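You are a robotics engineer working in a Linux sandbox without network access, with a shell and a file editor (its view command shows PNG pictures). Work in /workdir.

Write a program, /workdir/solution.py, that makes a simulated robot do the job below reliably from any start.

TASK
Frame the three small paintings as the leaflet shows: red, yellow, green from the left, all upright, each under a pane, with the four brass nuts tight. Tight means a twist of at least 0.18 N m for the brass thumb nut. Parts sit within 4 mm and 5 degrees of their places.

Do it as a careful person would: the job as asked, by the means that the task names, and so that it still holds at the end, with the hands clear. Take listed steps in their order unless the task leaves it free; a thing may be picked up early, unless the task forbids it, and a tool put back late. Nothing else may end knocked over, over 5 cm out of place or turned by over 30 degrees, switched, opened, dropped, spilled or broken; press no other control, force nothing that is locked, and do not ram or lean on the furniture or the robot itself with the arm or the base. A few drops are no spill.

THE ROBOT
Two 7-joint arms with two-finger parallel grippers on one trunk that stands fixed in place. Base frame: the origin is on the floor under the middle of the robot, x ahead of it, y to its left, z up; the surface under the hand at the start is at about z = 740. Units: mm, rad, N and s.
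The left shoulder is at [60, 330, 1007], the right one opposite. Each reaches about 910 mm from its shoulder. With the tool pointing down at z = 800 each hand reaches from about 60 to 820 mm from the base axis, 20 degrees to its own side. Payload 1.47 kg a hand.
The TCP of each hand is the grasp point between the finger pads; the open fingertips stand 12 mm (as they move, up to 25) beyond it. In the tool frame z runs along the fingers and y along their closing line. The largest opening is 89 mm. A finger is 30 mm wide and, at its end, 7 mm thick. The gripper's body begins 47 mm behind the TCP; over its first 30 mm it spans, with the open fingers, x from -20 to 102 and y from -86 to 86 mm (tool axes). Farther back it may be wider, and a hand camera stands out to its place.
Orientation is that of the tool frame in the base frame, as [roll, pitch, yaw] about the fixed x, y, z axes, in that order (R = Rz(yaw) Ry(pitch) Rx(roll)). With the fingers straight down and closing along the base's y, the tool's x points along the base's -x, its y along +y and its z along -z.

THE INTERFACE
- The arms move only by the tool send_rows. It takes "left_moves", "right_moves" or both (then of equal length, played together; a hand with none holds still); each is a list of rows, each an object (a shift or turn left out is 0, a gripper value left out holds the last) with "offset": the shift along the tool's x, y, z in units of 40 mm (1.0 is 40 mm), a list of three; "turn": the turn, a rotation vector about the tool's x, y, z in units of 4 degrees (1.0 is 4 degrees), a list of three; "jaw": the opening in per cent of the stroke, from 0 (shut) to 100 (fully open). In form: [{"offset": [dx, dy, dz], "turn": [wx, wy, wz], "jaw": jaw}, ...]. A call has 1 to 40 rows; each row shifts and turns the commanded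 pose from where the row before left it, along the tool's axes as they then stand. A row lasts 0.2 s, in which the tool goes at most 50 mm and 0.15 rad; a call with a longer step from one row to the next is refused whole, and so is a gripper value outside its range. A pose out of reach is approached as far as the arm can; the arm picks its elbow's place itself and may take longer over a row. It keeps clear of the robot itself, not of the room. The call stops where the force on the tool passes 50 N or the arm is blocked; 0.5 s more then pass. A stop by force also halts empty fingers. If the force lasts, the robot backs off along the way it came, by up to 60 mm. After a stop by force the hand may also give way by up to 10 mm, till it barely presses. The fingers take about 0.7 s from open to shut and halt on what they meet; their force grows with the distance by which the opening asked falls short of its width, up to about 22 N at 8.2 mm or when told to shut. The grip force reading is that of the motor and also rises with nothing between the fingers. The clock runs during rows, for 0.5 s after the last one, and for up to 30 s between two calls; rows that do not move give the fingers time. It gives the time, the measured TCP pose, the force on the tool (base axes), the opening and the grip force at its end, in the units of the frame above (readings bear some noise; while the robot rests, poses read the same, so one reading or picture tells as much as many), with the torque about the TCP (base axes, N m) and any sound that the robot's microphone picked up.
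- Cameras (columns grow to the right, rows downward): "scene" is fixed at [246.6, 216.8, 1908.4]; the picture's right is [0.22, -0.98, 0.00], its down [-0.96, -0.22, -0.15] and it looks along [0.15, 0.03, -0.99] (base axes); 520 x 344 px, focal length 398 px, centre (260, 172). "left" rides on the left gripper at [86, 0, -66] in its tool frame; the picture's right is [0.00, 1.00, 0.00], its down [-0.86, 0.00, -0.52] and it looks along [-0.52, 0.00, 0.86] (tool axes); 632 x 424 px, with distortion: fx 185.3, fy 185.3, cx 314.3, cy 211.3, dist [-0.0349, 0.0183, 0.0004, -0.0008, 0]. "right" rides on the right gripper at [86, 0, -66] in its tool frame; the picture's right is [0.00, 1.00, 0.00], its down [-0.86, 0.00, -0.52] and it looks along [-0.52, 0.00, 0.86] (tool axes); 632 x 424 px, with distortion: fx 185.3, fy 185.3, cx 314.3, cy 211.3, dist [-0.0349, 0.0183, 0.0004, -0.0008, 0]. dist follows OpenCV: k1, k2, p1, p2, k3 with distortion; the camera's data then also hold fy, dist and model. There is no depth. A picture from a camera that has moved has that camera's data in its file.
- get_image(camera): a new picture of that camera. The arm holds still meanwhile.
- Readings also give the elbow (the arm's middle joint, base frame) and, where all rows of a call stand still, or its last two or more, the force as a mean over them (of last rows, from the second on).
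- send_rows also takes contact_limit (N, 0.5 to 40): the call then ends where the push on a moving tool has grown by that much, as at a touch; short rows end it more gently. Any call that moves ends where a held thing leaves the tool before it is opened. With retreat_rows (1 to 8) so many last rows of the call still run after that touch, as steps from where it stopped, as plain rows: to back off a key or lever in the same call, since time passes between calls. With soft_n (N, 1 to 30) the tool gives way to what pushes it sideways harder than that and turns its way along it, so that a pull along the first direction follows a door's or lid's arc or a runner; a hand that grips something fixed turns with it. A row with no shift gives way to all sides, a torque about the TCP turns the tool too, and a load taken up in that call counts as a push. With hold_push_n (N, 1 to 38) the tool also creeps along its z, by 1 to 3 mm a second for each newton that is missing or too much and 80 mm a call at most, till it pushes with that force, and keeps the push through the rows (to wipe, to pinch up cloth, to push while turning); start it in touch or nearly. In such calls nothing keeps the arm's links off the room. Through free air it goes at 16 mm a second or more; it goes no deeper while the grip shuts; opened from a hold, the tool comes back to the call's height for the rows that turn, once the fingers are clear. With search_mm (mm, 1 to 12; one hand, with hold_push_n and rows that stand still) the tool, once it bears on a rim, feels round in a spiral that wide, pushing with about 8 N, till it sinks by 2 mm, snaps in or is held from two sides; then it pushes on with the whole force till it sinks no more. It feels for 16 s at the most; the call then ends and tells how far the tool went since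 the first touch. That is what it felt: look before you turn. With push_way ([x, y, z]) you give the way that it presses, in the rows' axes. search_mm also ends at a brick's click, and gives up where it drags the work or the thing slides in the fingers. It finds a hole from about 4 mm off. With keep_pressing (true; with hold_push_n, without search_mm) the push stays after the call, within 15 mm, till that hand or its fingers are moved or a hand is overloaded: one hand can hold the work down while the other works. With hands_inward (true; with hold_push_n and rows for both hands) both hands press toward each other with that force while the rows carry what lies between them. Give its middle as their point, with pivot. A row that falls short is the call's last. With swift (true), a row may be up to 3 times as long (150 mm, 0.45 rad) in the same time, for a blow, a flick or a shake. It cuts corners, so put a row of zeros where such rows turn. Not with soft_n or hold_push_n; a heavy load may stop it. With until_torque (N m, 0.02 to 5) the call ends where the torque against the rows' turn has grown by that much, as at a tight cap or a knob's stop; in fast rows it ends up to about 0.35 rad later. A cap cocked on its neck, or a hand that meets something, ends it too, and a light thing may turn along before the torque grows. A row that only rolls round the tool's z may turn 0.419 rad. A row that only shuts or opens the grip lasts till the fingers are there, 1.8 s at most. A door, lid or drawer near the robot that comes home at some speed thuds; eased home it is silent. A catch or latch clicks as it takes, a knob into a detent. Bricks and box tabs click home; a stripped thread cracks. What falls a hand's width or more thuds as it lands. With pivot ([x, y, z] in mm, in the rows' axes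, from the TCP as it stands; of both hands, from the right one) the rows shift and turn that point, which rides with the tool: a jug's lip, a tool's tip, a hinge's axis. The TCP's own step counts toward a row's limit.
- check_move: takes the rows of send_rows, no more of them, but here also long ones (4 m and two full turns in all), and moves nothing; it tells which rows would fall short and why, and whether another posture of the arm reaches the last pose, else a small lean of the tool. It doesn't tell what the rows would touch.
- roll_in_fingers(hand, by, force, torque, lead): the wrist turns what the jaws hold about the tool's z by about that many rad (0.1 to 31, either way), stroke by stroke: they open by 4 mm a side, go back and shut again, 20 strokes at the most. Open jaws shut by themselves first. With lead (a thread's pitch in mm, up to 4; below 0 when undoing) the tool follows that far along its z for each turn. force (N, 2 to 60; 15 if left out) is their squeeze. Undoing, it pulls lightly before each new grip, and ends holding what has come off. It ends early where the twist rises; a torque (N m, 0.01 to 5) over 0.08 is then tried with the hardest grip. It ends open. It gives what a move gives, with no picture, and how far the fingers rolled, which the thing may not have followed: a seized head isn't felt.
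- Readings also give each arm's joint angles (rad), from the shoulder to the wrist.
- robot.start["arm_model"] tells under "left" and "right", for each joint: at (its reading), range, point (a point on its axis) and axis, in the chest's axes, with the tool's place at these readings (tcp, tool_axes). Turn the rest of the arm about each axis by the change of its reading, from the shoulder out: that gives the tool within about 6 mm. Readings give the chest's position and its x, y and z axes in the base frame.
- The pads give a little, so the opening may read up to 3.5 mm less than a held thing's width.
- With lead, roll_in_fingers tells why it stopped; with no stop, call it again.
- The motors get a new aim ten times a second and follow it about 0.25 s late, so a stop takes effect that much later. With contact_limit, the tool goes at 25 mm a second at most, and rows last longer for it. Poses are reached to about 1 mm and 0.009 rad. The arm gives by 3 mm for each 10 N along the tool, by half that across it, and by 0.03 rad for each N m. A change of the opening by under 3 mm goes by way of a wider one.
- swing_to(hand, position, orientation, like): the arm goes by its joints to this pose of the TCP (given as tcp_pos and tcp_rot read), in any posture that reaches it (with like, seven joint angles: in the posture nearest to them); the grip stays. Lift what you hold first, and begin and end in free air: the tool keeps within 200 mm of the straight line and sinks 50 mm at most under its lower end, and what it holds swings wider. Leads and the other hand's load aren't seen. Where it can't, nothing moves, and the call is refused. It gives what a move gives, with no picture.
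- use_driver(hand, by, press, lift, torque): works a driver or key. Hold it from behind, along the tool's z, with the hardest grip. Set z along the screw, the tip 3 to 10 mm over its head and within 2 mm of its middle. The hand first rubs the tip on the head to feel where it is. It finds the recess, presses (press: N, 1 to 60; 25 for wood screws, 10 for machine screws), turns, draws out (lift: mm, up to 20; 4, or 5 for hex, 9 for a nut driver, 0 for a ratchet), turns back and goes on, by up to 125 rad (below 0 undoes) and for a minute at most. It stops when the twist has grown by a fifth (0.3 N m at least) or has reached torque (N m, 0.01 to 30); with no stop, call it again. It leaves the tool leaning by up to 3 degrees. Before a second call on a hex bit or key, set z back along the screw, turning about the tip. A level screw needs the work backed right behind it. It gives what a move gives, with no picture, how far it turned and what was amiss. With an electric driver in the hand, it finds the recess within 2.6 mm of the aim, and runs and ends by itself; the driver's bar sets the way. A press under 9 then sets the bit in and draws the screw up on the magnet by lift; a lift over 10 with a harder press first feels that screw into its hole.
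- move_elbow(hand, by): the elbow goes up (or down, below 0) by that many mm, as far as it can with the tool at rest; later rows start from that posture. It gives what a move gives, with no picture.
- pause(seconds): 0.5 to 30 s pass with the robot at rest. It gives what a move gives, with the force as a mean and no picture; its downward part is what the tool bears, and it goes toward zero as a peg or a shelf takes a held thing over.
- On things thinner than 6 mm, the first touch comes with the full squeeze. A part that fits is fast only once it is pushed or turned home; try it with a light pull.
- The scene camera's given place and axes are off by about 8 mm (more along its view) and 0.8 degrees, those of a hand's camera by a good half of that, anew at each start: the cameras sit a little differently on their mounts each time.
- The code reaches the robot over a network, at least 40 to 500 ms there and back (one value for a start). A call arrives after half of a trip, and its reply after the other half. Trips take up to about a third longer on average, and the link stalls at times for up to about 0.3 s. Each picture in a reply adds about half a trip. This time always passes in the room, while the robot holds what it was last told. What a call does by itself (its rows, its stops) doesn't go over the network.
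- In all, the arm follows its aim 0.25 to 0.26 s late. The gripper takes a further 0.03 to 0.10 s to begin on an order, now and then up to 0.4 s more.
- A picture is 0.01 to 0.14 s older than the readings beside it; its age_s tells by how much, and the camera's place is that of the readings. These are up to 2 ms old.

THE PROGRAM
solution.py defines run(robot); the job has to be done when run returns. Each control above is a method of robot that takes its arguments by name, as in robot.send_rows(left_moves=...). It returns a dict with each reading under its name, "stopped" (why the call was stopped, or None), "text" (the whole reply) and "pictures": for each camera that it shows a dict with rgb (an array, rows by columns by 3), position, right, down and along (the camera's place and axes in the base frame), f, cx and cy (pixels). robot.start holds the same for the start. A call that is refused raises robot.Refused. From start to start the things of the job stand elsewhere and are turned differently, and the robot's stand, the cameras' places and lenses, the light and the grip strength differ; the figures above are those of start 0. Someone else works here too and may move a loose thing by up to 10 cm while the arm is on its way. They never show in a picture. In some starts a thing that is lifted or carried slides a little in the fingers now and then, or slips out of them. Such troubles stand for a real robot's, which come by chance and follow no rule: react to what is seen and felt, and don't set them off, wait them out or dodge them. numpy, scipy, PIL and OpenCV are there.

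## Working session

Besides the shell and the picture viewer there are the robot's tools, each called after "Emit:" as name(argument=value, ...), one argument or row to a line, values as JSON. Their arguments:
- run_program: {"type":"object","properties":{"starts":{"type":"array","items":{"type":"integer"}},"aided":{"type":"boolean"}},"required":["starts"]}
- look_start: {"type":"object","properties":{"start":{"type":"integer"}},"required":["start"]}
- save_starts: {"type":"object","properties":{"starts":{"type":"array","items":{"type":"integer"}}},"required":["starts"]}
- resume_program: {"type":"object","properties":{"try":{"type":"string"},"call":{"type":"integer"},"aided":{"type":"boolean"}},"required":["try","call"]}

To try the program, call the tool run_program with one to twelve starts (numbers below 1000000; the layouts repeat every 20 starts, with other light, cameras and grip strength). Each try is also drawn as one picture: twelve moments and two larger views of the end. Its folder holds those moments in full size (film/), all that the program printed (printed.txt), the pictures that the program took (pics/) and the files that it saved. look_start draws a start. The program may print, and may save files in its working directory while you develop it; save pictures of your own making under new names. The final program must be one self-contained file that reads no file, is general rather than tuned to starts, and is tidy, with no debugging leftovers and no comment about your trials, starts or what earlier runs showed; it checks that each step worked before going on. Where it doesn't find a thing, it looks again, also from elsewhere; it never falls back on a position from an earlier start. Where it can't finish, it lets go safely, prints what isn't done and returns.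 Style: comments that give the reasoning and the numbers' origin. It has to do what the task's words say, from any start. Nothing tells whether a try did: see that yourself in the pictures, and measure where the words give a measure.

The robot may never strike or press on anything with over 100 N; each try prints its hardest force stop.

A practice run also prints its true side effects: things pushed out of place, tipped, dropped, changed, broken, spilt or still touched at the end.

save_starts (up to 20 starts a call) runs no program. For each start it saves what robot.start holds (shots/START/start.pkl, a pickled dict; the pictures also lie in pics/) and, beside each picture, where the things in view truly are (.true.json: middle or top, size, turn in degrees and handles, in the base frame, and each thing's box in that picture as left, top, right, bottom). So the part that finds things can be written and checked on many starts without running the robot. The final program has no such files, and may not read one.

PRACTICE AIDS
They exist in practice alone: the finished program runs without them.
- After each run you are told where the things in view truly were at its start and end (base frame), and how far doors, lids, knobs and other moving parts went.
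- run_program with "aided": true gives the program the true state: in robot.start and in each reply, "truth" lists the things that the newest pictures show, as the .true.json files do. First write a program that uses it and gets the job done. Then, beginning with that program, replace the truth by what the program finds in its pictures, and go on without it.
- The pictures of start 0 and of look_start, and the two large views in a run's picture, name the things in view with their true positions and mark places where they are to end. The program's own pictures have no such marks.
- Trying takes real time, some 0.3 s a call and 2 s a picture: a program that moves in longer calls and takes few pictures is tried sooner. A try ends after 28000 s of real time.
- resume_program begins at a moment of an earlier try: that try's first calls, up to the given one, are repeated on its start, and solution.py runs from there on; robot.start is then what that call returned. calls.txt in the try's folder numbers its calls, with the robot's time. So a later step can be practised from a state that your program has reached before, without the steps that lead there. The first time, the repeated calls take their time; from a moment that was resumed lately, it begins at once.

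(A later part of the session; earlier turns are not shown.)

```bash
cd /workdir && cat src/c_vision.py; cat dev/build.py
```

```text
# ---------------------------------------------------------------------------
# Pictures
# ---------------------------------------------------------------------------

def fingertip(width):
    """How far the fingertips stand beyond the TCP: they swing on links 55 mm long."""
    return np.sqrt(55.0 ** 2 - (width / 2 - 8.9) ** 2) - 29.3


CENTRE = 0.3                 # px by which a picture's middle lies before the one that is given (measured)


class Camera:
    """A hand camera, with what has been learnt about how it really sits."""

    def __init__(self):
        self.correction = np.eye(4)      # in the camera's own axes
        self.offsets = []                # its given place less the one that follows from the tool's reading ...
        self.offset = None               # ... and their median
        self.table = None                # the table's colour in its latest picture that showed enough of it


class View:
    """One picture of a hand camera."""

    def __init__(self, picture, camera, tool, width):
        self.camera, self.lens, self.width = camera, picture, width
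        self.given = np.eye(4)
        axes = np.array([picture[k] for k in ('right', 'down', 'along')]).T
        self.given[:3, :3], self.given[:3, 3] = Rotation.from_matrix(axes).as_matrix(), picture['position']
        self.tool = tool
        camera.offsets.append(self.given[:3, 3] - apply(tool, (86.4, 0, -66.4)))
        camera.offset = np.median(camera.offsets, 0)
        # Blurred edges lie where they should if the grey values are raised to 1.5.
        self.image = (np.asarray(picture['rgb'], np.float32)[..., :3] / 255) ** 1.5
        self.free, self.colours = self.not_gripper(), None

    def maps(self):
        self.colours = self.colours or colour_maps(self)
        return self.colours

    def eye(self):
        """The camera's pose, in the frame of this hand's own readings."""
        eye = self.given @ self.camera.correction
        eye[:3, 3] -= self.camera.offset
        return eye

    def project(self, points):
        local = relative(self.eye(), points)
        flat = (local[..., :2] / np.maximum(local[..., 2:], 1.0)).clip(-2.5, 2.5)
        x, y = flat[..., 0], flat[..., 1]
        k1, k2, p1, p2, k3 = self.lens['dist']
        r2 = x * x + y * y
        radial = 1 + r2 * (k1 + r2 * (k2 + r2 * k3))
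        u = x * radial + 2 * p1 * x * y + p2 * (r2 + 2 * x * x)
        v = y * radial + 2 * p2 * x * y + p1 * (r2 + 2 * y * y)
        return np.stack([self.lens['f'] * u + self.lens['cx'] - CENTRE,
                         self.lens['fy'] * v + self.lens['cy'] - CENTRE], -1)

    def not_gripper(self):
        """Mask of the pixels that neither the fingers nor the gripper's body cover."""
        free = np.ones(self.image.shape[:2], np.uint8)
        half, tip = self.width / 2, fingertip(self.width)
        solids = [[(x, side * (half + y), z) for x in (-17, 17)
                   for y, z in ((0, tip), (9, tip), (0, tip - 48), (24, tip - 36), (50, tip - 70))]
                  for side in (-1, 1)]
        solids.append([(x, y, -43) for x in (-20, 42) for y in (-75, 75)])
        for solid in solids:
            outline = self.project(apply(self.tool, solid))
            cv2.fillConvexPoly(free, cv2.convexHull(outline.round().astype(np.int32)), 0)
        free = cv2.erode(free, np.ones((7, 7), np.uint8), borderType=cv2.BORDER_CONSTANT, borderValue=0)
        return free.astype(np.float32)

    def sees(self, points):
        ahead = relative(self.eye(), points)[..., 2] > 20
        return ahead & (sample(self.free, self.project(points), cv2.INTER_NEAREST) > 0)


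def sample(image, pixels, how=cv2.INTER_LINEAR):
    grid = pixels.astype(np.float32).reshape(len(pixels), -1, 2)
    return cv2.remap(image, grid, None, how).reshape(pixels.shape[:-1] + image.shape[2:])


def log_colour(values):
    """Log of the grey values; the small constant quiets the grain in the dark."""
    return np.log(np.maximum(values, 0) + 0.01) / 1.5


def trace(view, edges, where, radius, screens=()):
    """Look for edges up to radius mm beside where they should be, if the part's pose is `where`.

    Gives, for the points in view: the points, the picture's normals there, the pixels found, and
    which were found at all. screens are (pose, shape) of things that may stand in the way.
    """
    eye = view.eye()[:3, 3]
    local_eye = relative(where, eye)
    sight = unit(local_eye - edges.point)
    facing, other = (sight * edges.face).sum(1), (sight * edges.other).sum(1)
    outward = edges.other
    if edges.material == 'teal':
        keep = abs(other) > 0.12                     # a side face seen edge on has no width
    elif edges.material in ('print', 'bore'):
        keep = facing > 0.2
    elif edges.material == 'seam':
        keep = facing > 0.7                          # a groove shows only from above
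    elif edges.material == 'crease':
        keep = (facing > 0.2) & (other > 0.15)
    else:
        keep = (facing > 0.02) != (other > 0.02)     # on the outline one face shows and the other does not
        outward = edges.face + edges.other
        keep &= ~rays_hit(local_eye, edges.point + 0.5 * outward, edges.solids, np.inf)
    if edges.material == 'wood':
        keep &= sight[:, 2] > 0.5                    # at a glancing angle the varnish shows pale grey
    points = apply(where, edges.point)
    keep &= view.sees(points)
    for screen, shape in screens:
        # A screen that looks like the edge is as bad behind it as in front of it.
        reach = np.inf if shape.colour in ALIKE.get(edges.material, ()) else 1
        keep &= ~rays_hit(relative(screen, eye), relative(screen, points), shape.blinds, reach)
    if not keep.any():
        return np.zeros((0, 3)), np.zeros((0, 2)), np.zeros((0, 2)), np.zeros(0, bool)
    points = points[keep]
    ways = np.array([0 * points, edges.along[keep], outward[keep]]) @ where[:3, :3].T
    pixels, along, outward = view.project(points + 0.1 * ways)
    along = unit(along - pixels)
    normal = along[:, ::-1] * (1, -1)
    normal *= np.where((normal * (outward - pixels)).sum(1) < 0, -1, 1)[:, None]

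    # Colour profiles across the edge in half pixels, each the mean of three.
    limit = np.clip(radius * view.lens['f'] / np.linalg.norm(points - eye, axis=1), 1.5, 16)
    steps = np.arange(-np.ceil(limit.max()) - 4, np.ceil(limit.max()) + 4.1, 0.5)
    line = pixels[:, None] + normal[:, None] * steps[:, None]
    colour = sum(sample(view.image, line + k * along[:, None], cv2.INTER_CUBIC) for k in (-1, 0, 1)) / 3
    value = log_colour(colour) @ np.array([np.divide(*way) for way in CONTRAST[edges.material]]).T

    def beside(values, by):
        return np.roll(values, -by, 1)

    if edges.material in LINES:
        value = sum(beside(value[..., 0], by) for by in range(-2, 3)) / 5
        strength = value - (beside(value, -7) + beside(value, 7)) / 2
        contrast = value - np.maximum(beside(value, -7), beside(value, 7))
    else:
        strength = np.linalg.norm(beside(colour, 1) - beside(colour, -1), axis=2)
        contrast = (beside(value, -3) - beside(value, 3)).max(2)
    before, after = beside(strength, -1), beside(strength, 1)
    peak = (strength >= before) & (strength > after) & (contrast > 1) & (abs(steps) <= limit[:, None])
    score = peak * np.sqrt(abs(strength)) * ramp(contrast, 0, 3) / (1 + (steps / limit[:, None]) ** 2)
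    best = (np.arange(len(points)), score.argmax(1))
    bend = before[best] - 2 * strength[best] + after[best]
    found = steps[best[1]] + 0.25 * (before[best] - after[best]) / np.minimum(bend, -1e-9)
    good = score[best] > 0
    # It says nothing against a pane if a side that is seen within 20 degrees of edge on does not show.
    counted = good | (edges.material != 'teal') | (abs(other[keep]) > 0.35)
    return points[counted], normal[counted], (pixels + normal * found[:, None])[counted], good[counted]


def misfit(view, points, normal, found):
    """How many pixels the points lie beside their edges, and how that changes as they move."""
    errors = ((view.project(points + 0.01 * np.eye(4, 3, -1)[:, None]) - found) * normal).sum(2)
    return errors[0], (errors[1:] - errors[0]).T * 100


def leverage(slope, points, about):
    """The change of the misfit with a shift (mm) and turn (degrees) of the points in the axes of `about`."""
    moment = np.cross(points - about[:3, 3], slope)
    return np.hstack([slope @ about[:3, :3], np.radians(moment @ about[:3, :3])])


def nudged(where, step):
    return where @ pose(step[:3], tilt=step[3:])


# How far a pose is believed beforehand: shifts in mm and turns in degrees, in the part's axes.
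LOOSE = (10, 10, 6, 15, 15, 10)
LEVEL = (10, 10, 6, 0.01, 0.01, 10)
SLIDING = (10, 10, 0.01, 0.01, 0.01, 10)
SEATED = (1.5, 1.5, 0.5, 0.01, 0.01, 0.5)


class Fit:
    """A pose that is being fitted to edges.

    seen, count, support   how many edge points are in view, how many of them agree, and the share of those
    """

    def __init__(self, edges, where, belief, screens=()):
        self.edges, self.start, self.belief, self.screens = edges, where, np.array(belief, float), screens
        self.pose, self.seen, self.count, self.support = where, 0, 0, 0.0

    def merit(self):
        """The support, marked down where it rests on few points: those agree more easily than many."""
        return self.count / (self.seen + 15)


def refine(fits, views, radii=(6, 4, 2.5, 1.5, 1.0), camera=None):
    """Move the fits onto the edges in the views, searching ever closer.

    With a camera given, how it sits on the hand is fitted along with them.
    """
    size = 6 * len(fits) + 6
    for radius in radii:
        traces, totals = [], np.zeros(len(fits))
        for (k, fit), view in itertools.product(enumerate(fits), views):
            parts = [trace(view, edges, fit.pose, radius, fit.screens) for edges in fit.edges]
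            points, normal, found, good = (np.concatenate(column) for column in zip(*parts))
            totals[k] += len(points)
            if good.any():
                traces.append((k, view, relative(fit.pose, points[good]), normal[good], found[good]))
        for _ in range(3):
            matrix, vector, agreeing = np.zeros((size, size)), np.zeros(size), np.zeros(len(fits))
            for k, view, local, normal, found in traces:
                points = apply(fits[k].pose, local)
                error, slope = misfit(view, points, normal, found)
                rows = np.zeros((len(points), size))
                rows[:, 6 * k:6 * k + 6] = leverage(slope, points, fits[k].pose)
                if camera:
                    rows[:, -6:] = -leverage(slope, points, view.eye())
                # Each point counts as good to half a pixel; stray ones hardly count.
                weight = 4 / (1 + (error / (0.35 * radius)) ** 2)
                matrix += rows.T @ (rows * weight[:, None])
                vector -= rows.T @ (error * weight)
                agreeing[k] += (abs(error) < 0.7).sum()
            # The mount of a camera is off by some 5 mm and half a degree.
            drift = [inverse(fit.start) @ fit.pose for fit in fits] + [camera.correction if camera else np.eye(4)]
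            belief = np.concatenate([fit.belief for fit in fits] + [(5, 5, 5, 0.5, 0.5, 0.5)])
            matrix += np.diag(belief ** -2.0)
            vector -= np.concatenate([np.r_[d[:3, 3], turn_of(d)] for d in drift]) / belief ** 2
            step = np.linalg.solve(matrix, vector)
            for k, fit in enumerate(fits):
                fit.pose = nudged(fit.pose, step[6 * k:6 * k + 6])
            if camera:
                camera.correction = nudged(camera.correction, step[-6:])
    for fit, seen, count in zip(fits, totals, agreeing):
        fit.seen, fit.count, fit.support = seen, count, count / max(seen, 1)
    return fits[0]


def support(edges, where, view):
    """The share of a part's edge points in one view that lie on edges."""
    return refine([Fit(edges, where, [0.01] * 6)], [view], (1.0,)).support
import glob,sys
def source(): return '\n\n'.join(open(f).read() for f in sorted(glob.glob('/workdir/src/*.py')))
if __name__=='__main__':
    s=source()
    if 'final' not in sys.argv:
        s+=open('/workdir/dev/hook.py').read()
        if any('MODES' in a for a in sys.argv): s+=open('/workdir/dev/torture.py').read()
        s+=''.join('\n'+a for a in sys.argv[1:])+'\n'
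    compile(s,'s','exec'); open('/workdir/solution.py','w').write(s)
```

```bash
cd /workdir && python dev/build.py final && cp -r src /tmp/src_024 && cp solution.py /tmp/solution_024.py && wc -l solution.py && awk 'length>120' solution.py | wc -l && grep -n -i "start [0-9]\|trial\|run 0\|layout\|debug\|truth" solution.py; python -m pyflakes solution.py 2>&1 | head
```

```text
2057 solution.py
0
python3.13: No module named pyflakes
```

Emit:
run_program(
  starts=[40,41,42,43,44,45,46,47,48,49,50,51],
)

```text
start 40: the program ran to its end; ended at 1997 s after 837 calls; force stops 0; side effects: none; picture: runs/024_start40/film.png
truly, at the start (base frame, mm): frame back middle [494.0, 169.0, 765.0], turned -175.0 degrees; red painting middle [490.0, -120.0, 757.0], turned -91.0 degrees; acrylic pane middle [596.0, -34.0, 756.0], turned -91.0 degrees; yellow painting middle [490.0, -207.0, 757.0], turned -91.0 degrees; acrylic pane middle [595.0, -121.0, 756.0], turned -91.0 degrees; green painting middle [491.0, -33.0, 757.0], turned -91.0 degrees; acrylic pane middle [595.0, -208.0, 756.0], turned -91.0 degrees; window mount middle [484.0, 445.0, 756.0], turned 3.0 degrees; short frame rail middle [312.0, -13.0, 753.0], turned 97.0 degrees; long frame rail middle [470.0, 679.0, 747.0], turned 2.0 degrees; short frame rail middle [396.0, -289.0, 747.0], turned 2.0 degrees; long frame rail middle [415.0, 582.0, 760.0], turned 6.0 degrees; brass thumb nut middle [401.0, -145.0, 753.0], turned -78.0 degrees; brass thumb nut middle [411.0, -226.0, 753.0], turned 89.0 degrees; brass thumb nut middle [361.0, -204.0, 753.0], turned -68.0 degrees; brass thumb nut middle [293.0, -302.0, 747.0], turned 44.0 degrees
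truly, at the end (base frame, mm): frame back middle [493.0, 170.0, 765.0], turned -176.0 degrees; red painting middle [574.0, 177.0, 757.0], turned -176.0 degrees; acrylic pane middle [574.0, 177.0, 762.0], turned -176.0 degrees; yellow painting middle [493.0, 171.0, 757.0], turned -176.0 degrees; acrylic pane middle [411.0, 164.0, 762.0], turned 4.0 degrees; green painting middle [411.0, 164.0, 757.0], turned -176.0 degrees; acrylic pane middle [492.0, 171.0, 762.0], turned 5.0 degrees; window mount middle [494.0, 169.0, 767.0], turned -176.0 degrees; short frame rail middle [625.0, 180.0, 776.0], turned 94.0 degrees; long frame rail middle [488.0, 230.0, 776.0], turned 4.0 degrees; short frame rail middle [360.0, 160.0, 776.0], turned -86.0 degrees; long frame rail middle [497.0, 110.0, 776.0], turned 4.0 degrees; brass thumb nut middle [356.0, 220.0, 789.0], turned -74.0 degrees; brass thumb nut middle [621.0, 240.0, 789.0], turned 61.0 degrees; brass thumb nut middle [630.0, 120.0, 789.0], turned -84.0 degrees; brass thumb nut middle [364.0, 101.0, 789.0], turned 13.0 degrees
Trying again: the red painting slipped out of the left hand.
Trying again: the red painting slipped out of the left hand.
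Trying again: the long rail slipped out of the left hand.
Trying again: the nut slipped out of the left hand.
The three paintings are framed and the four nuts are tight.

start 41: the program ran to its end; ended at 1777 s after 719 calls; force stops 0; side effects: none; picture: runs/024_start41/film.png
truly, at the start (base frame, mm): frame back middle [640.0, 126.0, 765.0], turned -90.0 degrees; red painting middle [585.0, -175.0, 757.0], turned -90.0 degrees; acrylic pane middle [690.0, -88.0, 756.0], turned -90.0 degrees; yellow painting middle [585.0, -262.0, 757.0], turned -90.0 degrees; acrylic pane middle [690.0, -175.0, 756.0], turned -90.0 degrees; green painting middle [585.0, -88.0, 757.0], turned -90.0 degrees; acrylic pane middle [690.0, -262.0, 756.0], turned -90.0 degrees; window mount middle [585.0, 403.0, 756.0], turned 0.0 degrees; short frame rail middle [578.0, -344.0, 747.0], turned -2.0 degrees; long frame rail middle [585.0, 510.0, 761.0], turned 0.0 degrees; short frame rail middle [442.0, 153.0, 747.0], turned 61.0 degrees; long frame rail middle [521.0, 610.0, 754.0], turned 11.0 degrees; brass thumb nut middle [507.0, -230.0, 753.0], turned 90.0 degrees; brass thumb nut middle [507.0, -282.0, 753.0], turned 90.0 degrees; brass thumb nut middle [393.0, -201.0, 747.0], turned -42.0 degrees; brass thumb nut middle [469.0, -358.0, 747.0], turned 131.0 degrees
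truly, at the end (base frame, mm): frame back middle [617.0, 126.0, 765.0], turned -91.0 degrees; red painting middle [618.0, 207.0, 757.0], turned -91.0 degrees; acrylic pane middle [616.0, 44.0, 762.0], turned -91.0 degrees; yellow painting middle [617.0, 125.0, 757.0], turned -91.0 degrees; acrylic pane middle [617.0, 125.0, 762.0], turned -91.0 degrees; green painting middle [615.0, 44.0, 757.0], turned -92.0 degrees; acrylic pane middle [619.0, 207.0, 762.0], turned 89.0 degrees; window mount middle [618.0, 125.0, 767.0], turned 89.0 degrees; short frame rail middle [615.0, -8.0, 776.0], turned -1.0 degrees; long frame rail middle [678.0, 124.0, 776.0], turned -91.0 degrees; short frame rail middle [620.0, 259.0, 776.0], turned 179.0 degrees; long frame rail middle [557.0, 126.0, 776.0], turned -91.0 degrees; brass thumb nut middle [555.0, -6.0, 789.0], turned 60.0 degrees; brass thumb nut middle [674.0, -8.0, 789.0], turned 47.0 degrees; brass thumb nut middle [559.0, 260.0, 789.0], turned -2.0 degrees; brass thumb nut middle [679.0, 258.0, 789.0], turned -104.0 degrees
Trying again: the red painting has moved.
The three paintings are framed and the four nuts are tight.

start 42: the program ran to its end; ended at 1755 s after 723 calls; force stops 1, the hardest at 50 N; side effects: none; picture: runs/024_start42/film.png
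truly, at the start (base frame, mm): frame back middle [447.0, 140.0, 765.0], turned 159.0 degrees; red painting middle [485.0, -175.0, 757.0], turned -90.0 degrees; acrylic pane middle [590.0, -88.0, 756.0], turned -90.0 degrees; yellow painting middle [485.0, -262.0, 757.0], turned -90.0 degrees; acrylic pane middle [590.0, -175.0, 756.0], turned -90.0 degrees; green painting middle [485.0, -88.0, 757.0], turned -90.0 degrees; acrylic pane middle [590.0, -262.0, 756.0], turned -90.0 degrees; window mount middle [489.0, 395.0, 756.0], turned 5.0 degrees; short frame rail middle [407.0, -120.0, 757.0], turned -90.0 degrees; long frame rail middle [443.0, 522.0, 761.0], turned -170.0 degrees; short frame rail middle [333.0, -82.0, 757.0], turned -92.0 degrees; long frame rail middle [499.0, 617.0, 753.0], turned -9.0 degrees; brass thumb nut middle [407.0, -230.0, 753.0], turned 90.0 degrees; brass thumb nut middle [376.0, -386.0, 747.0], turned -159.0 degrees; brass thumb nut middle [334.0, -211.0, 753.0], turned 2.0 degrees; brass thumb nut middle [308.0, -350.0, 747.0], turned -108.0 degrees
truly, at the end (base frame, mm): frame back middle [447.0, 139.0, 765.0], turned 160.0 degrees; red painting middle [371.0, 167.0, 757.0], turned -20.0 degrees; acrylic pane middle [370.0, 168.0, 762.0], turned 159.0 degrees; yellow painting middle [448.0, 139.0, 757.0], turned -20.0 degrees; acrylic pane middle [446.0, 139.0, 762.0], turned -20.0 degrees; green painting middle [524.0, 109.0, 757.0], turned -20.0 degrees; acrylic pane middle [524.0, 110.0, 762.0], turned -21.0 degrees; window mount middle [447.0, 139.0, 767.0], turned -21.0 degrees; short frame rail middle [572.0, 92.0, 776.0], turned -110.0 degrees; long frame rail middle [468.0, 195.0, 776.0], turned 159.0 degrees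; short frame rail middle [323.0, 186.0, 776.0], turned 69.0 degrees; long frame rail middle [427.0, 82.0, 776.0], turned -21.0 degrees; brass thumb nut middle [343.0, 241.0, 789.0], turned 27.0 degrees; brass thumb nut middle [551.0, 36.0, 789.0], turned -66.0 degrees; brass thumb nut middle [592.0, 149.0, 789.0], turned 37.0 degrees; brass thumb nut middle [301.0, 129.0, 789.0], turned 7.0 degrees
Trying again: the green painting slipped out of the left hand.
Trying again: the left hand met something on its way.
The three paintings are framed and the four nuts are tight.

start 43: the program ran to its end; ended at 1888 s after 749 calls; force stops 0; side effects: none; picture: runs/024_start43/film.png
truly, at the start (base frame, mm): frame back middle [587.0, 112.0, 765.0], turned 16.0 degrees; red painting middle [635.0, -175.0, 757.0], turned -90.0 degrees; acrylic pane middle [740.0, -88.0, 756.0], turned -90.0 degrees; yellow painting middle [635.0, -262.0, 757.0], turned -90.0 degrees; acrylic pane middle [740.0, -175.0, 756.0], turned -90.0 degrees; green painting middle [635.0, -88.0, 757.0], turned -90.0 degrees; acrylic pane middle [740.0, -262.0, 756.0], turned -90.0 degrees; window mount middle [632.0, 405.0, 756.0], turned -3.0 degrees; short frame rail middle [557.0, -120.0, 757.0], turned -90.0 degrees; long frame rail middle [637.0, 512.0, 761.0], turned -3.0 degrees; short frame rail middle [481.0, -82.0, 757.0], turned 86.0 degrees; long frame rail middle [649.0, 627.0, 753.0], turned -17.0 degrees; brass thumb nut middle [557.0, -230.0, 753.0], turned 90.0 degrees; brass thumb nut middle [673.0, -397.0, 747.0], turned 94.0 degrees; brass thumb nut middle [457.0, -264.0, 747.0], turned -25.0 degrees; brass thumb nut middle [529.0, -295.0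, 753.0], turned -155.0 degrees
truly, at the end (base frame, mm): frame back middle [567.0, 113.0, 765.0], turned 16.0 degrees; red painting middle [646.0, 136.0, 757.0], turned -165.0 degrees; acrylic pane middle [646.0, 135.0, 762.0], turned -165.0 degrees; yellow painting middle [567.0, 114.0, 757.0], turned -164.0 degrees; acrylic pane middle [488.0, 91.0, 762.0], turned 16.0 degrees; green painting middle [488.0, 91.0, 757.0], turned -165.0 degrees; acrylic pane middle [568.0, 114.0, 762.0], turned 16.0 degrees; window mount middle [568.0, 113.0, 767.0], turned -164.0 degrees; short frame rail middle [439.0, 76.0, 776.0], turned -74.0 degrees; long frame rail middle [551.0, 170.0, 776.0], turned 16.0 degrees; short frame rail middle [696.0, 149.0, 776.0], turned 106.0 degrees; long frame rail middle [583.0, 54.0, 776.0], turned 16.0 degrees; brass thumb nut middle [423.0, 134.0, 789.0], turned 118.0 degrees; brass thumb nut middle [679.0, 207.0, 789.0], turned -100.0 degrees; brass thumb nut middle [712.0, 92.0, 789.0], turned -37.0 degrees; brass thumb nut middle [456.0, 19.0, 789.0], turned -116.0 degrees
Trying again: the fingers got no hold on the nut.
The three paintings are framed and the four nuts are tight.

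start 44: the program ran to its end; ended at 2215 s after 871 calls; force stops 0; side effects: none; picture: runs/024_start44/film.png
truly, at the start (base frame, mm): frame back middle [442.0, 128.0, 765.0], turned 14.0 degrees; red painting middle [485.0, -225.0, 757.0], turned -90.0 degrees; acrylic pane middle [590.0, -138.0, 756.0], turned -90.0 degrees; yellow painting middle [485.0, -312.0, 757.0], turned -90.0 degrees; acrylic pane middle [590.0, -225.0, 756.0], turned -90.0 degrees; green painting middle [485.0, -138.0, 757.0], turned -90.0 degrees; acrylic pane middle [590.0, -312.0, 756.0], turned -90.0 degrees; window mount middle [471.0, 344.0, 756.0], turned 2.0 degrees; short frame rail middle [467.0, -36.0, 747.0], turned 158.0 degrees; long frame rail middle [412.0, 447.0, 761.0], turned 2.0 degrees; short frame rail middle [357.0, -118.0, 757.0], turned -96.0 degrees; long frame rail middle [531.0, 589.0, 747.0], turned -3.0 degrees; brass thumb nut middle [407.0, -280.0, 753.0], turned 90.0 degrees; brass thumb nut middle [533.0, -400.0, 747.0], turned 1.0 degrees; brass thumb nut middle [305.0, -312.0, 747.0], turned -40.0 degrees; brass thumb nut middle [325.0, -375.0, 750.0], turned -16.0 degrees
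truly, at the end (base frame, mm): frame back middle [443.0, 127.0, 765.0], turned 14.0 degrees; red painting middle [524.0, 146.0, 757.0], turned -166.0 degrees; acrylic pane middle [524.0, 146.0, 762.0], turned 14.0 degrees; yellow painting middle [444.0, 126.0, 757.0], turned -166.0 degrees; acrylic pane middle [444.0, 126.0, 762.0], turned 14.0 degrees; green painting middle [364.0, 108.0, 757.0], turned -166.0 degrees; acrylic pane middle [364.0, 108.0, 762.0], turned 13.0 degrees; window mount middle [443.0, 127.0, 767.0], turned 14.0 degrees; short frame rail middle [315.0, 96.0, 776.0], turned 104.0 degrees; long frame rail middle [458.0, 69.0, 776.0], turned 14.0 degrees; short frame rail middle [573.0, 158.0, 776.0], turned -76.0 degrees; long frame rail middle [429.0, 185.0, 776.0], turned 14.0 degrees; brass thumb nut middle [587.0, 101.0, 789.0], turned 133.0 degrees; brass thumb nut middle [329.0, 37.0, 789.0], turned 66.0 degrees; brass thumb nut middle [558.0, 217.0, 789.0], turned 54.0 degrees; brass thumb nut middle [300.0, 153.0, 789.0], turned 164.0 degrees
Trying again: the fingers got no hold on the nut.
The three paintings are framed and the four nuts are tight.

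start 45: the program ran to its end; ended at 1769 s after 748 calls; force stops 0; side effects: none; picture: runs/024_start45/film.png
truly, at the start (base frame, mm): frame back middle [561.0, 125.0, 765.0], turned -32.0 degrees; red painting middle [585.0, -175.0, 757.0], turned -90.0 degrees; acrylic pane middle [690.0, -88.0, 756.0], turned -90.0 degrees; yellow painting middle [585.0, -262.0, 757.0], turned -90.0 degrees; acrylic pane middle [690.0, -175.0, 756.0], turned -90.0 degrees; green painting middle [585.0, -88.0, 757.0], turned -90.0 degrees; acrylic pane middle [690.0, -262.0, 756.0], turned -90.0 degrees; window mount middle [574.0, 399.0, 756.0], turned -3.0 degrees; short frame rail middle [507.0, -120.0, 757.0], turned -90.0 degrees; long frame rail middle [579.0, 506.0, 761.0], turned -3.0 degrees; short frame rail middle [455.0, -120.0, 757.0], turned -90.0 degrees; long frame rail middle [577.0, 600.0, 756.0], turned 162.0 degrees; brass thumb nut middle [507.0, -230.0, 753.0], turned 90.0 degrees; brass thumb nut middle [490.0, -367.0, 747.0], turned -99.0 degrees; brass thumb nut middle [455.0, -230.0, 753.0], turned 90.0 degrees; brass thumb nut middle [390.0, -316.0, 747.0], turned 90.0 degrees
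truly, at the end (base frame, mm): frame back middle [560.0, 126.0, 765.0], turned -31.0 degrees; red painting middle [489.0, 169.0, 757.0], turned -31.0 degrees; acrylic pane middle [489.0, 169.0, 762.0], turned -31.0 degrees; yellow painting middle [560.0, 127.0, 757.0], turned -31.0 degrees; acrylic pane middle [561.0, 127.0, 762.0], turned -31.0 degrees; green painting middle [631.0, 85.0, 757.0], turned -31.0 degrees; acrylic pane middle [630.0, 85.0, 762.0], turned -31.0 degrees; window mount middle [561.0, 126.0, 767.0], turned -31.0 degrees; short frame rail middle [674.0, 57.0, 776.0], turned -121.0 degrees; long frame rail middle [592.0, 177.0, 776.0], turned -31.0 degrees; short frame rail middle [447.0, 196.0, 776.0], turned 59.0 degrees; long frame rail middle [530.0, 75.0, 776.0], turned 149.0 degrees; brass thumb nut middle [415.0, 144.0, 789.0], turned -159.0 degrees; brass thumb nut middle [705.0, 109.0, 789.0], turned -34.0 degrees; brass thumb nut middle [477.0, 247.0, 789.0], turned 136.0 degrees; brass thumb nut middle [643.0, 6.0, 789.0], turned 139.0 degrees
Trying again: the pane slipped out of the right hand.
The three paintings are framed and the four nuts are tight.

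start 46: the program ran to its end; ended at 2158 s after 865 calls; force stops 0; side effects: none; picture: runs/024_start46/film.png
truly, at the start (base frame, mm): frame back middle [546.0, 94.0, 765.0], turned 176.0 degrees; red painting middle [585.0, -175.0, 757.0], turned -90.0 degrees; acrylic pane middle [690.0, -88.0, 756.0], turned -90.0 degrees; yellow painting middle [585.0, -262.0, 757.0], turned -90.0 degrees; acrylic pane middle [690.0, -175.0, 756.0], turned -90.0 degrees; green painting middle [585.0, -88.0, 757.0], turned -90.0 degrees; acrylic pane middle [690.0, -262.0, 756.0], turned -90.0 degrees; window mount middle [568.0, 399.0, 756.0], turned 3.0 degrees; short frame rail middle [455.0, -130.0, 757.0], turned -76.0 degrees; long frame rail middle [567.0, 652.0, 747.0], turned 22.0 degrees; short frame rail middle [538.0, -365.0, 752.0], turned 136.0 degrees; long frame rail middle [649.0, 543.0, 760.0], turned 1.0 degrees; brass thumb nut middle [507.0, -230.0, 753.0], turned 90.0 degrees; brass thumb nut middle [507.0, -282.0, 753.0], turned 90.0 degrees; brass thumb nut middle [455.0, -230.0, 753.0], turned 90.0 degrees; brass thumb nut middle [455.0, -282.0, 753.0], turned 90.0 degrees
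truly, at the end (base frame, mm): frame back middle [544.0, 95.0, 765.0], turned 176.0 degrees; red painting middle [462.0, 101.0, 757.0], turned -4.0 degrees; acrylic pane middle [463.0, 102.0, 762.0], turned -4.0 degrees; yellow painting middle [545.0, 95.0, 757.0], turned -4.0 degrees; acrylic pane middle [545.0, 96.0, 762.0], turned -4.0 degrees; green painting middle [627.0, 90.0, 757.0], turned -5.0 degrees; acrylic pane middle [625.0, 89.0, 762.0], turned -4.0 degrees; window mount middle [544.0, 96.0, 767.0], turned -4.0 degrees; short frame rail middle [412.0, 104.0, 776.0], turned -94.0 degrees; long frame rail middle [549.0, 155.0, 776.0], turned -4.0 degrees; short frame rail middle [678.0, 87.0, 776.0], turned -94.0 degrees; long frame rail middle [541.0, 35.0, 776.0], turned 176.0 degrees; brass thumb nut middle [407.0, 45.0, 789.0], turned 163.0 degrees; brass thumb nut middle [416.0, 165.0, 789.0], turned -174.0 degrees; brass thumb nut middle [673.0, 26.0, 789.0], turned 99.0 degrees; brass thumb nut middle [681.0, 146.0, 789.0], turned 114.0 degrees
The three paintings are framed and the four nuts are tight.

start 47: the program ran to its end; ended at 1751 s after 667 calls; force stops 0; side effects: none; picture: runs/024_start47/film.png
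truly, at the start (base frame, mm): frame back middle [575.0, 40.0, 765.0], turned -90.0 degrees; red painting middle [536.0, -266.0, 757.0], turned -88.0 degrees; acrylic pane middle [638.0, -175.0, 756.0], turned -88.0 degrees; yellow painting middle [539.0, -353.0, 757.0], turned -88.0 degrees; acrylic pane middle [641.0, -262.0, 756.0], turned -88.0 degrees; green painting middle [533.0, -179.0, 757.0], turned -88.0 degrees; acrylic pane middle [644.0, -349.0, 756.0], turned -88.0 degrees; window mount middle [539.0, 296.0, 756.0], turned 0.0 degrees; short frame rail middle [405.0, 46.0, 747.0], turned -5.0 degrees; long frame rail middle [600.0, 437.0, 760.0], turned 12.0 degrees; short frame rail middle [354.0, -147.0, 752.0], turned -91.0 degrees; long frame rail middle [500.0, 540.0, 747.0], turned 6.0 degrees; brass thumb nut middle [460.0, -324.0, 753.0], turned 92.0 degrees; brass thumb nut middle [565.0, -473.0, 747.0], turned 86.0 degrees; brass thumb nut middle [408.0, -326.0, 753.0], turned 92.0 degrees; brass thumb nut middle [449.0, -484.0, 747.0], turned -167.0 degrees
truly, at the end (base frame, mm): frame back middle [574.0, 40.0, 765.0], turned -91.0 degrees; red painting middle [575.0, 122.0, 757.0], turned -91.0 degrees; acrylic pane middle [574.0, 40.0, 762.0], turned -90.0 degrees; yellow painting middle [574.0, 41.0, 757.0], turned -91.0 degrees; acrylic pane middle [573.0, -42.0, 762.0], turned -91.0 degrees; green painting middle [572.0, -42.0, 757.0], turned -91.0 degrees; acrylic pane middle [575.0, 122.0, 762.0], turned -91.0 degrees; window mount middle [574.0, 40.0, 767.0], turned 89.0 degrees; short frame rail middle [573.0, -94.0, 776.0], turned -1.0 degrees; long frame rail middle [515.0, 40.0, 776.0], turned -91.0 degrees; short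 frame rail middle [575.0, 174.0, 776.0], turned 179.0 degrees; long frame rail middle [634.0, 40.0, 776.0], turned -91.0 degrees; brass thumb nut middle [513.0, -92.0, 789.0], turned 63.0 degrees; brass thumb nut middle [633.0, -93.0, 789.0], turned -135.0 degrees; brass thumb nut middle [515.0, 174.0, 789.0], turned 46.0 degrees; brass thumb nut middle [635.0, 173.0, 789.0], turned 15.0 degrees
The three paintings are framed and the four nuts are tight.

start 48: the program ran to its end; ended at 1805 s after 642 calls; force stops 0; side effects: none; picture: runs/024_start48/film.png
truly, at the start (base frame, mm): frame back middle [533.0, 194.0, 765.0], turned 14.0 degrees; red painting middle [521.0, -88.0, 757.0], turned -88.0 degrees; acrylic pane middle [622.0, 3.0, 756.0], turned -88.0 degrees; yellow painting middle [525.0, -175.0, 757.0], turned -88.0 degrees; acrylic pane middle [626.0, -84.0, 756.0], turned -88.0 degrees; green painting middle [517.0, -1.0, 757.0], turned -88.0 degrees; acrylic pane middle [630.0, -171.0, 756.0], turned -88.0 degrees; window mount middle [531.0, 449.0, 756.0], turned -2.0 degrees; short frame rail middle [417.0, -13.0, 757.0], turned -64.0 degrees; long frame rail middle [535.0, 555.0, 761.0], turned -2.0 degrees; short frame rail middle [337.0, -59.0, 747.0], turned -90.0 degrees; long frame rail middle [496.0, 695.0, 747.0], turned -165.0 degrees; brass thumb nut middle [445.0, -147.0, 753.0], turned 92.0 degrees; brass thumb nut middle [494.0, -284.0, 747.0], turned -43.0 degrees; brass thumb nut middle [400.0, -162.0, 753.0], turned -153.0 degrees; brass thumb nut middle [440.0, -358.0, 747.0], turned -62.0 degrees
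truly, at the end (base frame, mm): frame back middle [532.0, 195.0, 765.0], turned 15.0 degrees; red painting middle [611.0, 217.0, 757.0], turned -165.0 degrees; acrylic pane middle [610.0, 216.0, 762.0], turned -165.0 degrees; yellow painting middle [532.0, 196.0, 757.0], turned -165.0 degrees; acrylic pane middle [453.0, 174.0, 762.0], turned 15.0 degrees; green painting middle [453.0, 175.0, 757.0], turned -165.0 degrees; acrylic pane middle [532.0, 196.0, 762.0], turned 15.0 degrees; window mount middle [532.0, 195.0, 767.0], turned -166.0 degrees; short frame rail middle [660.0, 229.0, 776.0], turned -75.0 degrees; long frame rail middle [547.0, 137.0, 776.0], turned 15.0 degrees; short frame rail middle [403.0, 161.0, 776.0], turned -75.0 degrees; long frame rail middle [516.0, 253.0, 776.0], turned -165.0 degrees; brass thumb nut middle [676.0, 171.0, 789.0], turned 74.0 degrees; brass thumb nut middle [388.0, 219.0, 789.0], turned 51.0 degrees; brass thumb nut middle [645.0, 287.0, 789.0], turned -166.0 degrees; brass thumb nut middle [419.0, 103.0, 789.0], turned -82.0 degrees
Trying again: the nut has moved.
The three paintings are framed and the four nuts are tight.

start 49: the program ran to its end; ended at 2057 s after 777 calls; force stops 0; side effects: none; picture: runs/024_start49/film.png
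truly, at the start (base frame, mm): frame back middle [541.0, 183.0, 765.0], turned -91.0 degrees; red painting middle [485.0, -125.0, 757.0], turned -90.0 degrees; acrylic pane middle [590.0, -38.0, 756.0], turned -90.0 degrees; yellow painting middle [485.0, -212.0, 757.0], turned -90.0 degrees; acrylic pane middle [590.0, -125.0, 756.0], turned -90.0 degrees; green painting middle [485.0, -38.0, 757.0], turned -90.0 degrees; acrylic pane middle [590.0, -212.0, 756.0], turned -90.0 degrees; window mount middle [483.0, 452.0, 756.0], turned -1.0 degrees; short frame rail middle [407.0, -70.0, 757.0], turned -90.0 degrees; long frame rail middle [484.0, 559.0, 761.0], turned -1.0 degrees; short frame rail middle [326.0, 115.0, 747.0], turned 72.0 degrees; long frame rail middle [448.0, 671.0, 754.0], turned 27.0 degrees; brass thumb nut middle [370.0, -189.0, 753.0], turned -13.0 degrees; brass thumb nut middle [407.0, -252.0, 753.0], turned -61.0 degrees; brass thumb nut middle [309.0, -184.0, 750.0], turned -162.0 degrees; brass thumb nut middle [307.0, -306.0, 747.0], turned -142.0 degrees
truly, at the end (base frame, mm): frame back middle [539.0, 184.0, 765.0], turned -90.0 degrees; red painting middle [540.0, 266.0, 757.0], turned -90.0 degrees; acrylic pane middle [540.0, 266.0, 762.0], turned -90.0 degrees; yellow painting middle [539.0, 185.0, 757.0], turned -90.0 degrees; acrylic pane middle [539.0, 102.0, 762.0], turned -90.0 degrees; green painting middle [539.0, 102.0, 757.0], turned -90.0 degrees; acrylic pane middle [540.0, 184.0, 762.0], turned -90.0 degrees; window mount middle [540.0, 184.0, 767.0], turned -90.0 degrees; short frame rail middle [540.0, 318.0, 776.0], turned 0.0 degrees; long frame rail middle [600.0, 184.0, 776.0], turned -90.0 degrees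; short frame rail middle [539.0, 51.0, 776.0], turned 179.0 degrees; long frame rail middle [480.0, 184.0, 776.0], turned -90.0 degrees; brass thumb nut middle [598.0, 51.0, 789.0], turned 86.0 degrees; brass thumb nut middle [480.0, 318.0, 789.0], turned 48.0 degrees; brass thumb nut middle [478.0, 52.0, 789.0], turned 99.0 degrees; brass thumb nut middle [600.0, 317.0, 789.0], turned -64.0 degrees
Trying again: the long rail does not go into its place.
Trying again: the nut has moved.
The three paintings are framed and the four nuts are tight.

start 50: the program ran to its end; ended at 2075 s after 879 calls; force stops 0; side effects: none; picture: runs/024_start50/film.png
truly, at the start (base frame, mm): frame back middle [656.0, 113.0, 765.0], turned -4.0 degrees; red painting middle [635.0, -275.0, 757.0], turned -90.0 degrees; acrylic pane middle [740.0, -188.0, 756.0], turned -90.0 degrees; yellow painting middle [635.0, -362.0, 757.0], turned -90.0 degrees; acrylic pane middle [740.0, -275.0, 756.0], turned -90.0 degrees; green painting middle [635.0, -188.0, 757.0], turned -90.0 degrees; acrylic pane middle [740.0, -362.0, 756.0], turned -90.0 degrees; window mount middle [635.0, 303.0, 756.0], turned 0.0 degrees; short frame rail middle [546.0, -434.0, 747.0], turned -1.0 degrees; long frame rail middle [473.0, 109.0, 752.0], turned 90.0 degrees; short frame rail middle [672.0, -99.0, 753.0], turned 150.0 degrees; long frame rail middle [635.0, 462.0, 761.0], turned 0.0 degrees; brass thumb nut middle [557.0, -330.0, 753.0], turned 90.0 degrees; brass thumb nut middle [557.0, -382.0, 753.0], turned 90.0 degrees; brass thumb nut middle [505.0, -330.0, 753.0], turned 90.0 degrees; brass thumb nut middle [442.0, -336.0, 747.0], turned -57.0 degrees
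truly, at the end (base frame, mm): frame back middle [576.0, 133.0, 765.0], turned -4.0 degrees; red painting middle [494.0, 139.0, 757.0], turned -4.0 degrees; acrylic pane middle [657.0, 127.0, 762.0], turned -4.0 degrees; yellow painting middle [576.0, 134.0, 757.0], turned -4.0 degrees; acrylic pane middle [576.0, 134.0, 762.0], turned -4.0 degrees; green painting middle [658.0, 127.0, 757.0], turned -4.0 degrees; acrylic pane middle [495.0, 139.0, 762.0], turned -4.0 degrees; window mount middle [576.0, 132.0, 767.0], turned -4.0 degrees; short frame rail middle [709.0, 122.0, 776.0], turned 85.0 degrees; long frame rail middle [572.0, 73.0, 776.0], turned -5.0 degrees; short frame rail middle [443.0, 144.0, 776.0], turned -94.0 degrees; long frame rail middle [582.0, 193.0, 776.0], turned -4.0 degrees; brass thumb nut middle [439.0, 83.0, 789.0], turned 178.0 degrees; brass thumb nut middle [448.0, 203.0, 789.0], turned 164.0 degrees; brass thumb nut middle [705.0, 63.0, 789.0], turned 102.0 degrees; brass thumb nut middle [713.0, 183.0, 789.0], turned -58.0 degrees
Trying again: the fingers got no hold on the short rail.
The three paintings are framed and the four nuts are tight.

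start 51: the program ran to its end; ended at 2101 s after 981 calls; force stops 0; side effects: none; picture: runs/024_start51/film.png
truly, at the start (base frame, mm): frame back middle [635.0, 176.0, 765.0], turned -4.0 degrees; red painting middle [643.0, -168.0, 757.0], turned -92.0 degrees; acrylic pane middle [750.0, -84.0, 756.0], turned -92.0 degrees; yellow painting middle [640.0, -255.0, 757.0], turned -92.0 degrees; acrylic pane middle [747.0, -171.0, 756.0], turned -92.0 degrees; green painting middle [645.0, -81.0, 757.0], turned -92.0 degrees; acrylic pane middle [745.0, -258.0, 756.0], turned -92.0 degrees; window mount middle [643.0, 395.0, 756.0], turned 4.0 degrees; short frame rail middle [564.0, -74.0, 757.0], turned 93.0 degrees; long frame rail middle [683.0, 609.0, 747.0], turned -174.0 degrees; short frame rail middle [460.0, -111.0, 747.0], turned 87.0 degrees; long frame rail middle [633.0, 554.0, 761.0], turned 4.0 degrees; brass thumb nut middle [563.0, -221.0, 753.0], turned 88.0 degrees; brass thumb nut middle [652.0, -382.0, 747.0], turned -5.0 degrees; brass thumb nut middle [464.0, -236.0, 750.0], turned 161.0 degrees; brass thumb nut middle [535.0, -369.0, 747.0], turned -51.0 degrees
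truly, at the end (base frame, mm): frame back middle [595.0, 187.0, 765.0], turned -5.0 degrees; red painting middle [514.0, 194.0, 757.0], turned -5.0 degrees; acrylic pane middle [595.0, 187.0, 762.0], turned -4.0 degrees; yellow painting middle [596.0, 188.0, 757.0], turned -5.0 degrees; acrylic pane middle [677.0, 180.0, 762.0], turned -5.0 degrees; green painting middle [677.0, 180.0, 757.0], turned -4.0 degrees; acrylic pane middle [513.0, 193.0, 762.0], turned -4.0 degrees; window mount middle [596.0, 187.0, 767.0], turned -5.0 degrees; short frame rail middle [462.0, 197.0, 776.0], turned 85.0 degrees; long frame rail middle [601.0, 247.0, 776.0], turned 175.0 degrees; short frame rail middle [728.0, 176.0, 776.0], turned 85.0 degrees; long frame rail middle [590.0, 126.0, 776.0], turned -5.0 degrees; brass thumb nut middle [458.0, 138.0, 789.0], turned 164.0 degrees; brass thumb nut middle [723.0, 116.0, 789.0], turned 6.0 degrees; brass thumb nut middle [468.0, 258.0, 789.0], turned 148.0 degrees; brass thumb nut middle [733.0, 236.0, 789.0], turned -19.0 degrees
Trying again: the fingers got no hold on the long rail.
The three paintings are framed and the four nuts are tight.
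```

```bash
cd /workdir && ls runs/024_start44 runs/024_start44/film | head -40; head -c 1500 runs/024_start44/calls.txt; echo; grep -n "roll_in" runs/024_start44/calls.txt | cut -c1-330 | tail -14
```

```text
runs/024_start44:
calls.txt
film
film.png
pics
printed.txt
solution.py

runs/024_start44/film:
00_0s.png
01_54s.png
02_132s.png
03_191s.png
04_301s.png
05_463s.png
06_712s.png
07_946s.png
08_1166s.png
09_1386s.png
10_1786s.png
11_2215s.png
1 5.7 s send_rows
2 7.9 s swing_to
3 11.6 s send_rows
4 11.9 s get_image
5 14.9 s send_rows
6 15.3 s get_image
7 19.4 s send_rows
8 23.1 s send_rows
9 23.4 s get_image
10 26.6 s send_rows
11 26.9 s get_image
12 32.5 s send_rows
13 32.8 s get_image
14 36.4 s send_rows
15 36.7 s get_image
16 40.1 s send_rows
17 40.4 s get_image
18 44.0 s send_rows
19 44.4 s get_image
20 46.3 s send_rows
21 49.1 s swing_to
22 51.3 s send_rows
23 53.8 s send_rows
24 55.1 s send_rows
25 56.9 s send_rows
26 58.9 s send_rows
27 62.1 s send_rows
28 67.0 s send_rows
29 67.4 s get_image
30 71.0 s send_rows
31 71.4 s get_image
32 75.0 s send_rows
33 75.3 s get_image
34 79.0 s send_rows
35 79.4 s get_image
36 104.6 s send_rows
37 106.7 s swing_to
38 111.1 s send_rows
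39 111.5 s get_image
40 113.3 s send_rows
41 115.2 s swing_to
42 117.0 s send_rows
43 117.4 s get_image
44 119.4 s send_rows
45 121.6 s send_rows
46 122.0 s get_image
47 124.0 s send_rows
48 125.1 s send_rows
49 126.7 s send_rows
50 128.0 s send_rows
51 129.3 s send_rows
52 130.5 s send_rows
53 132.2 s send_rows
54 133.6 s send_rows
55 135.3 s send_rows
56 138.6 s send_rows
57 138.9 s get_image
58 140.5 s send_rows
59 143.2 s send_rows
60 144.6 s send_rows
61 145.8 s send_rows
62 147.6 s send_rows
63 149.1 s send_rows
64 150.9 s send_rows
65 152.4 s send_rows
66 155.0 s send_rows
67 156.3 s send_rows
68 158.6 s send_rows
69 161.0 s send_rows
70 164.3 s send_rows
71 164.7 s get_image
72 166.7 s send_rows
73 167.0 s get_image
74 168.8 s send_r
650:650 1240.3 s roll_in_fingers
651:651 1316.2 s roll_in_fingers
712:712 1491.4 s roll_in_fingers
713:713 1559.8 s roll_in_fingers
753:753 1695.9 s roll_in_fingers
754:754 1756.2 s roll_in_fingers
755:755 1779.1 s roll_in_fingers
800:800 1923.9 s roll_in_fingers
801:801 1992.3 s roll_in_fingers
817:817 2050.2 s roll_in_fingers
833:833 2092.7 s roll_in_fingers
848:848 2164.1 s roll_in_fingers
865:865 2204.1 s roll_in_fingers
```

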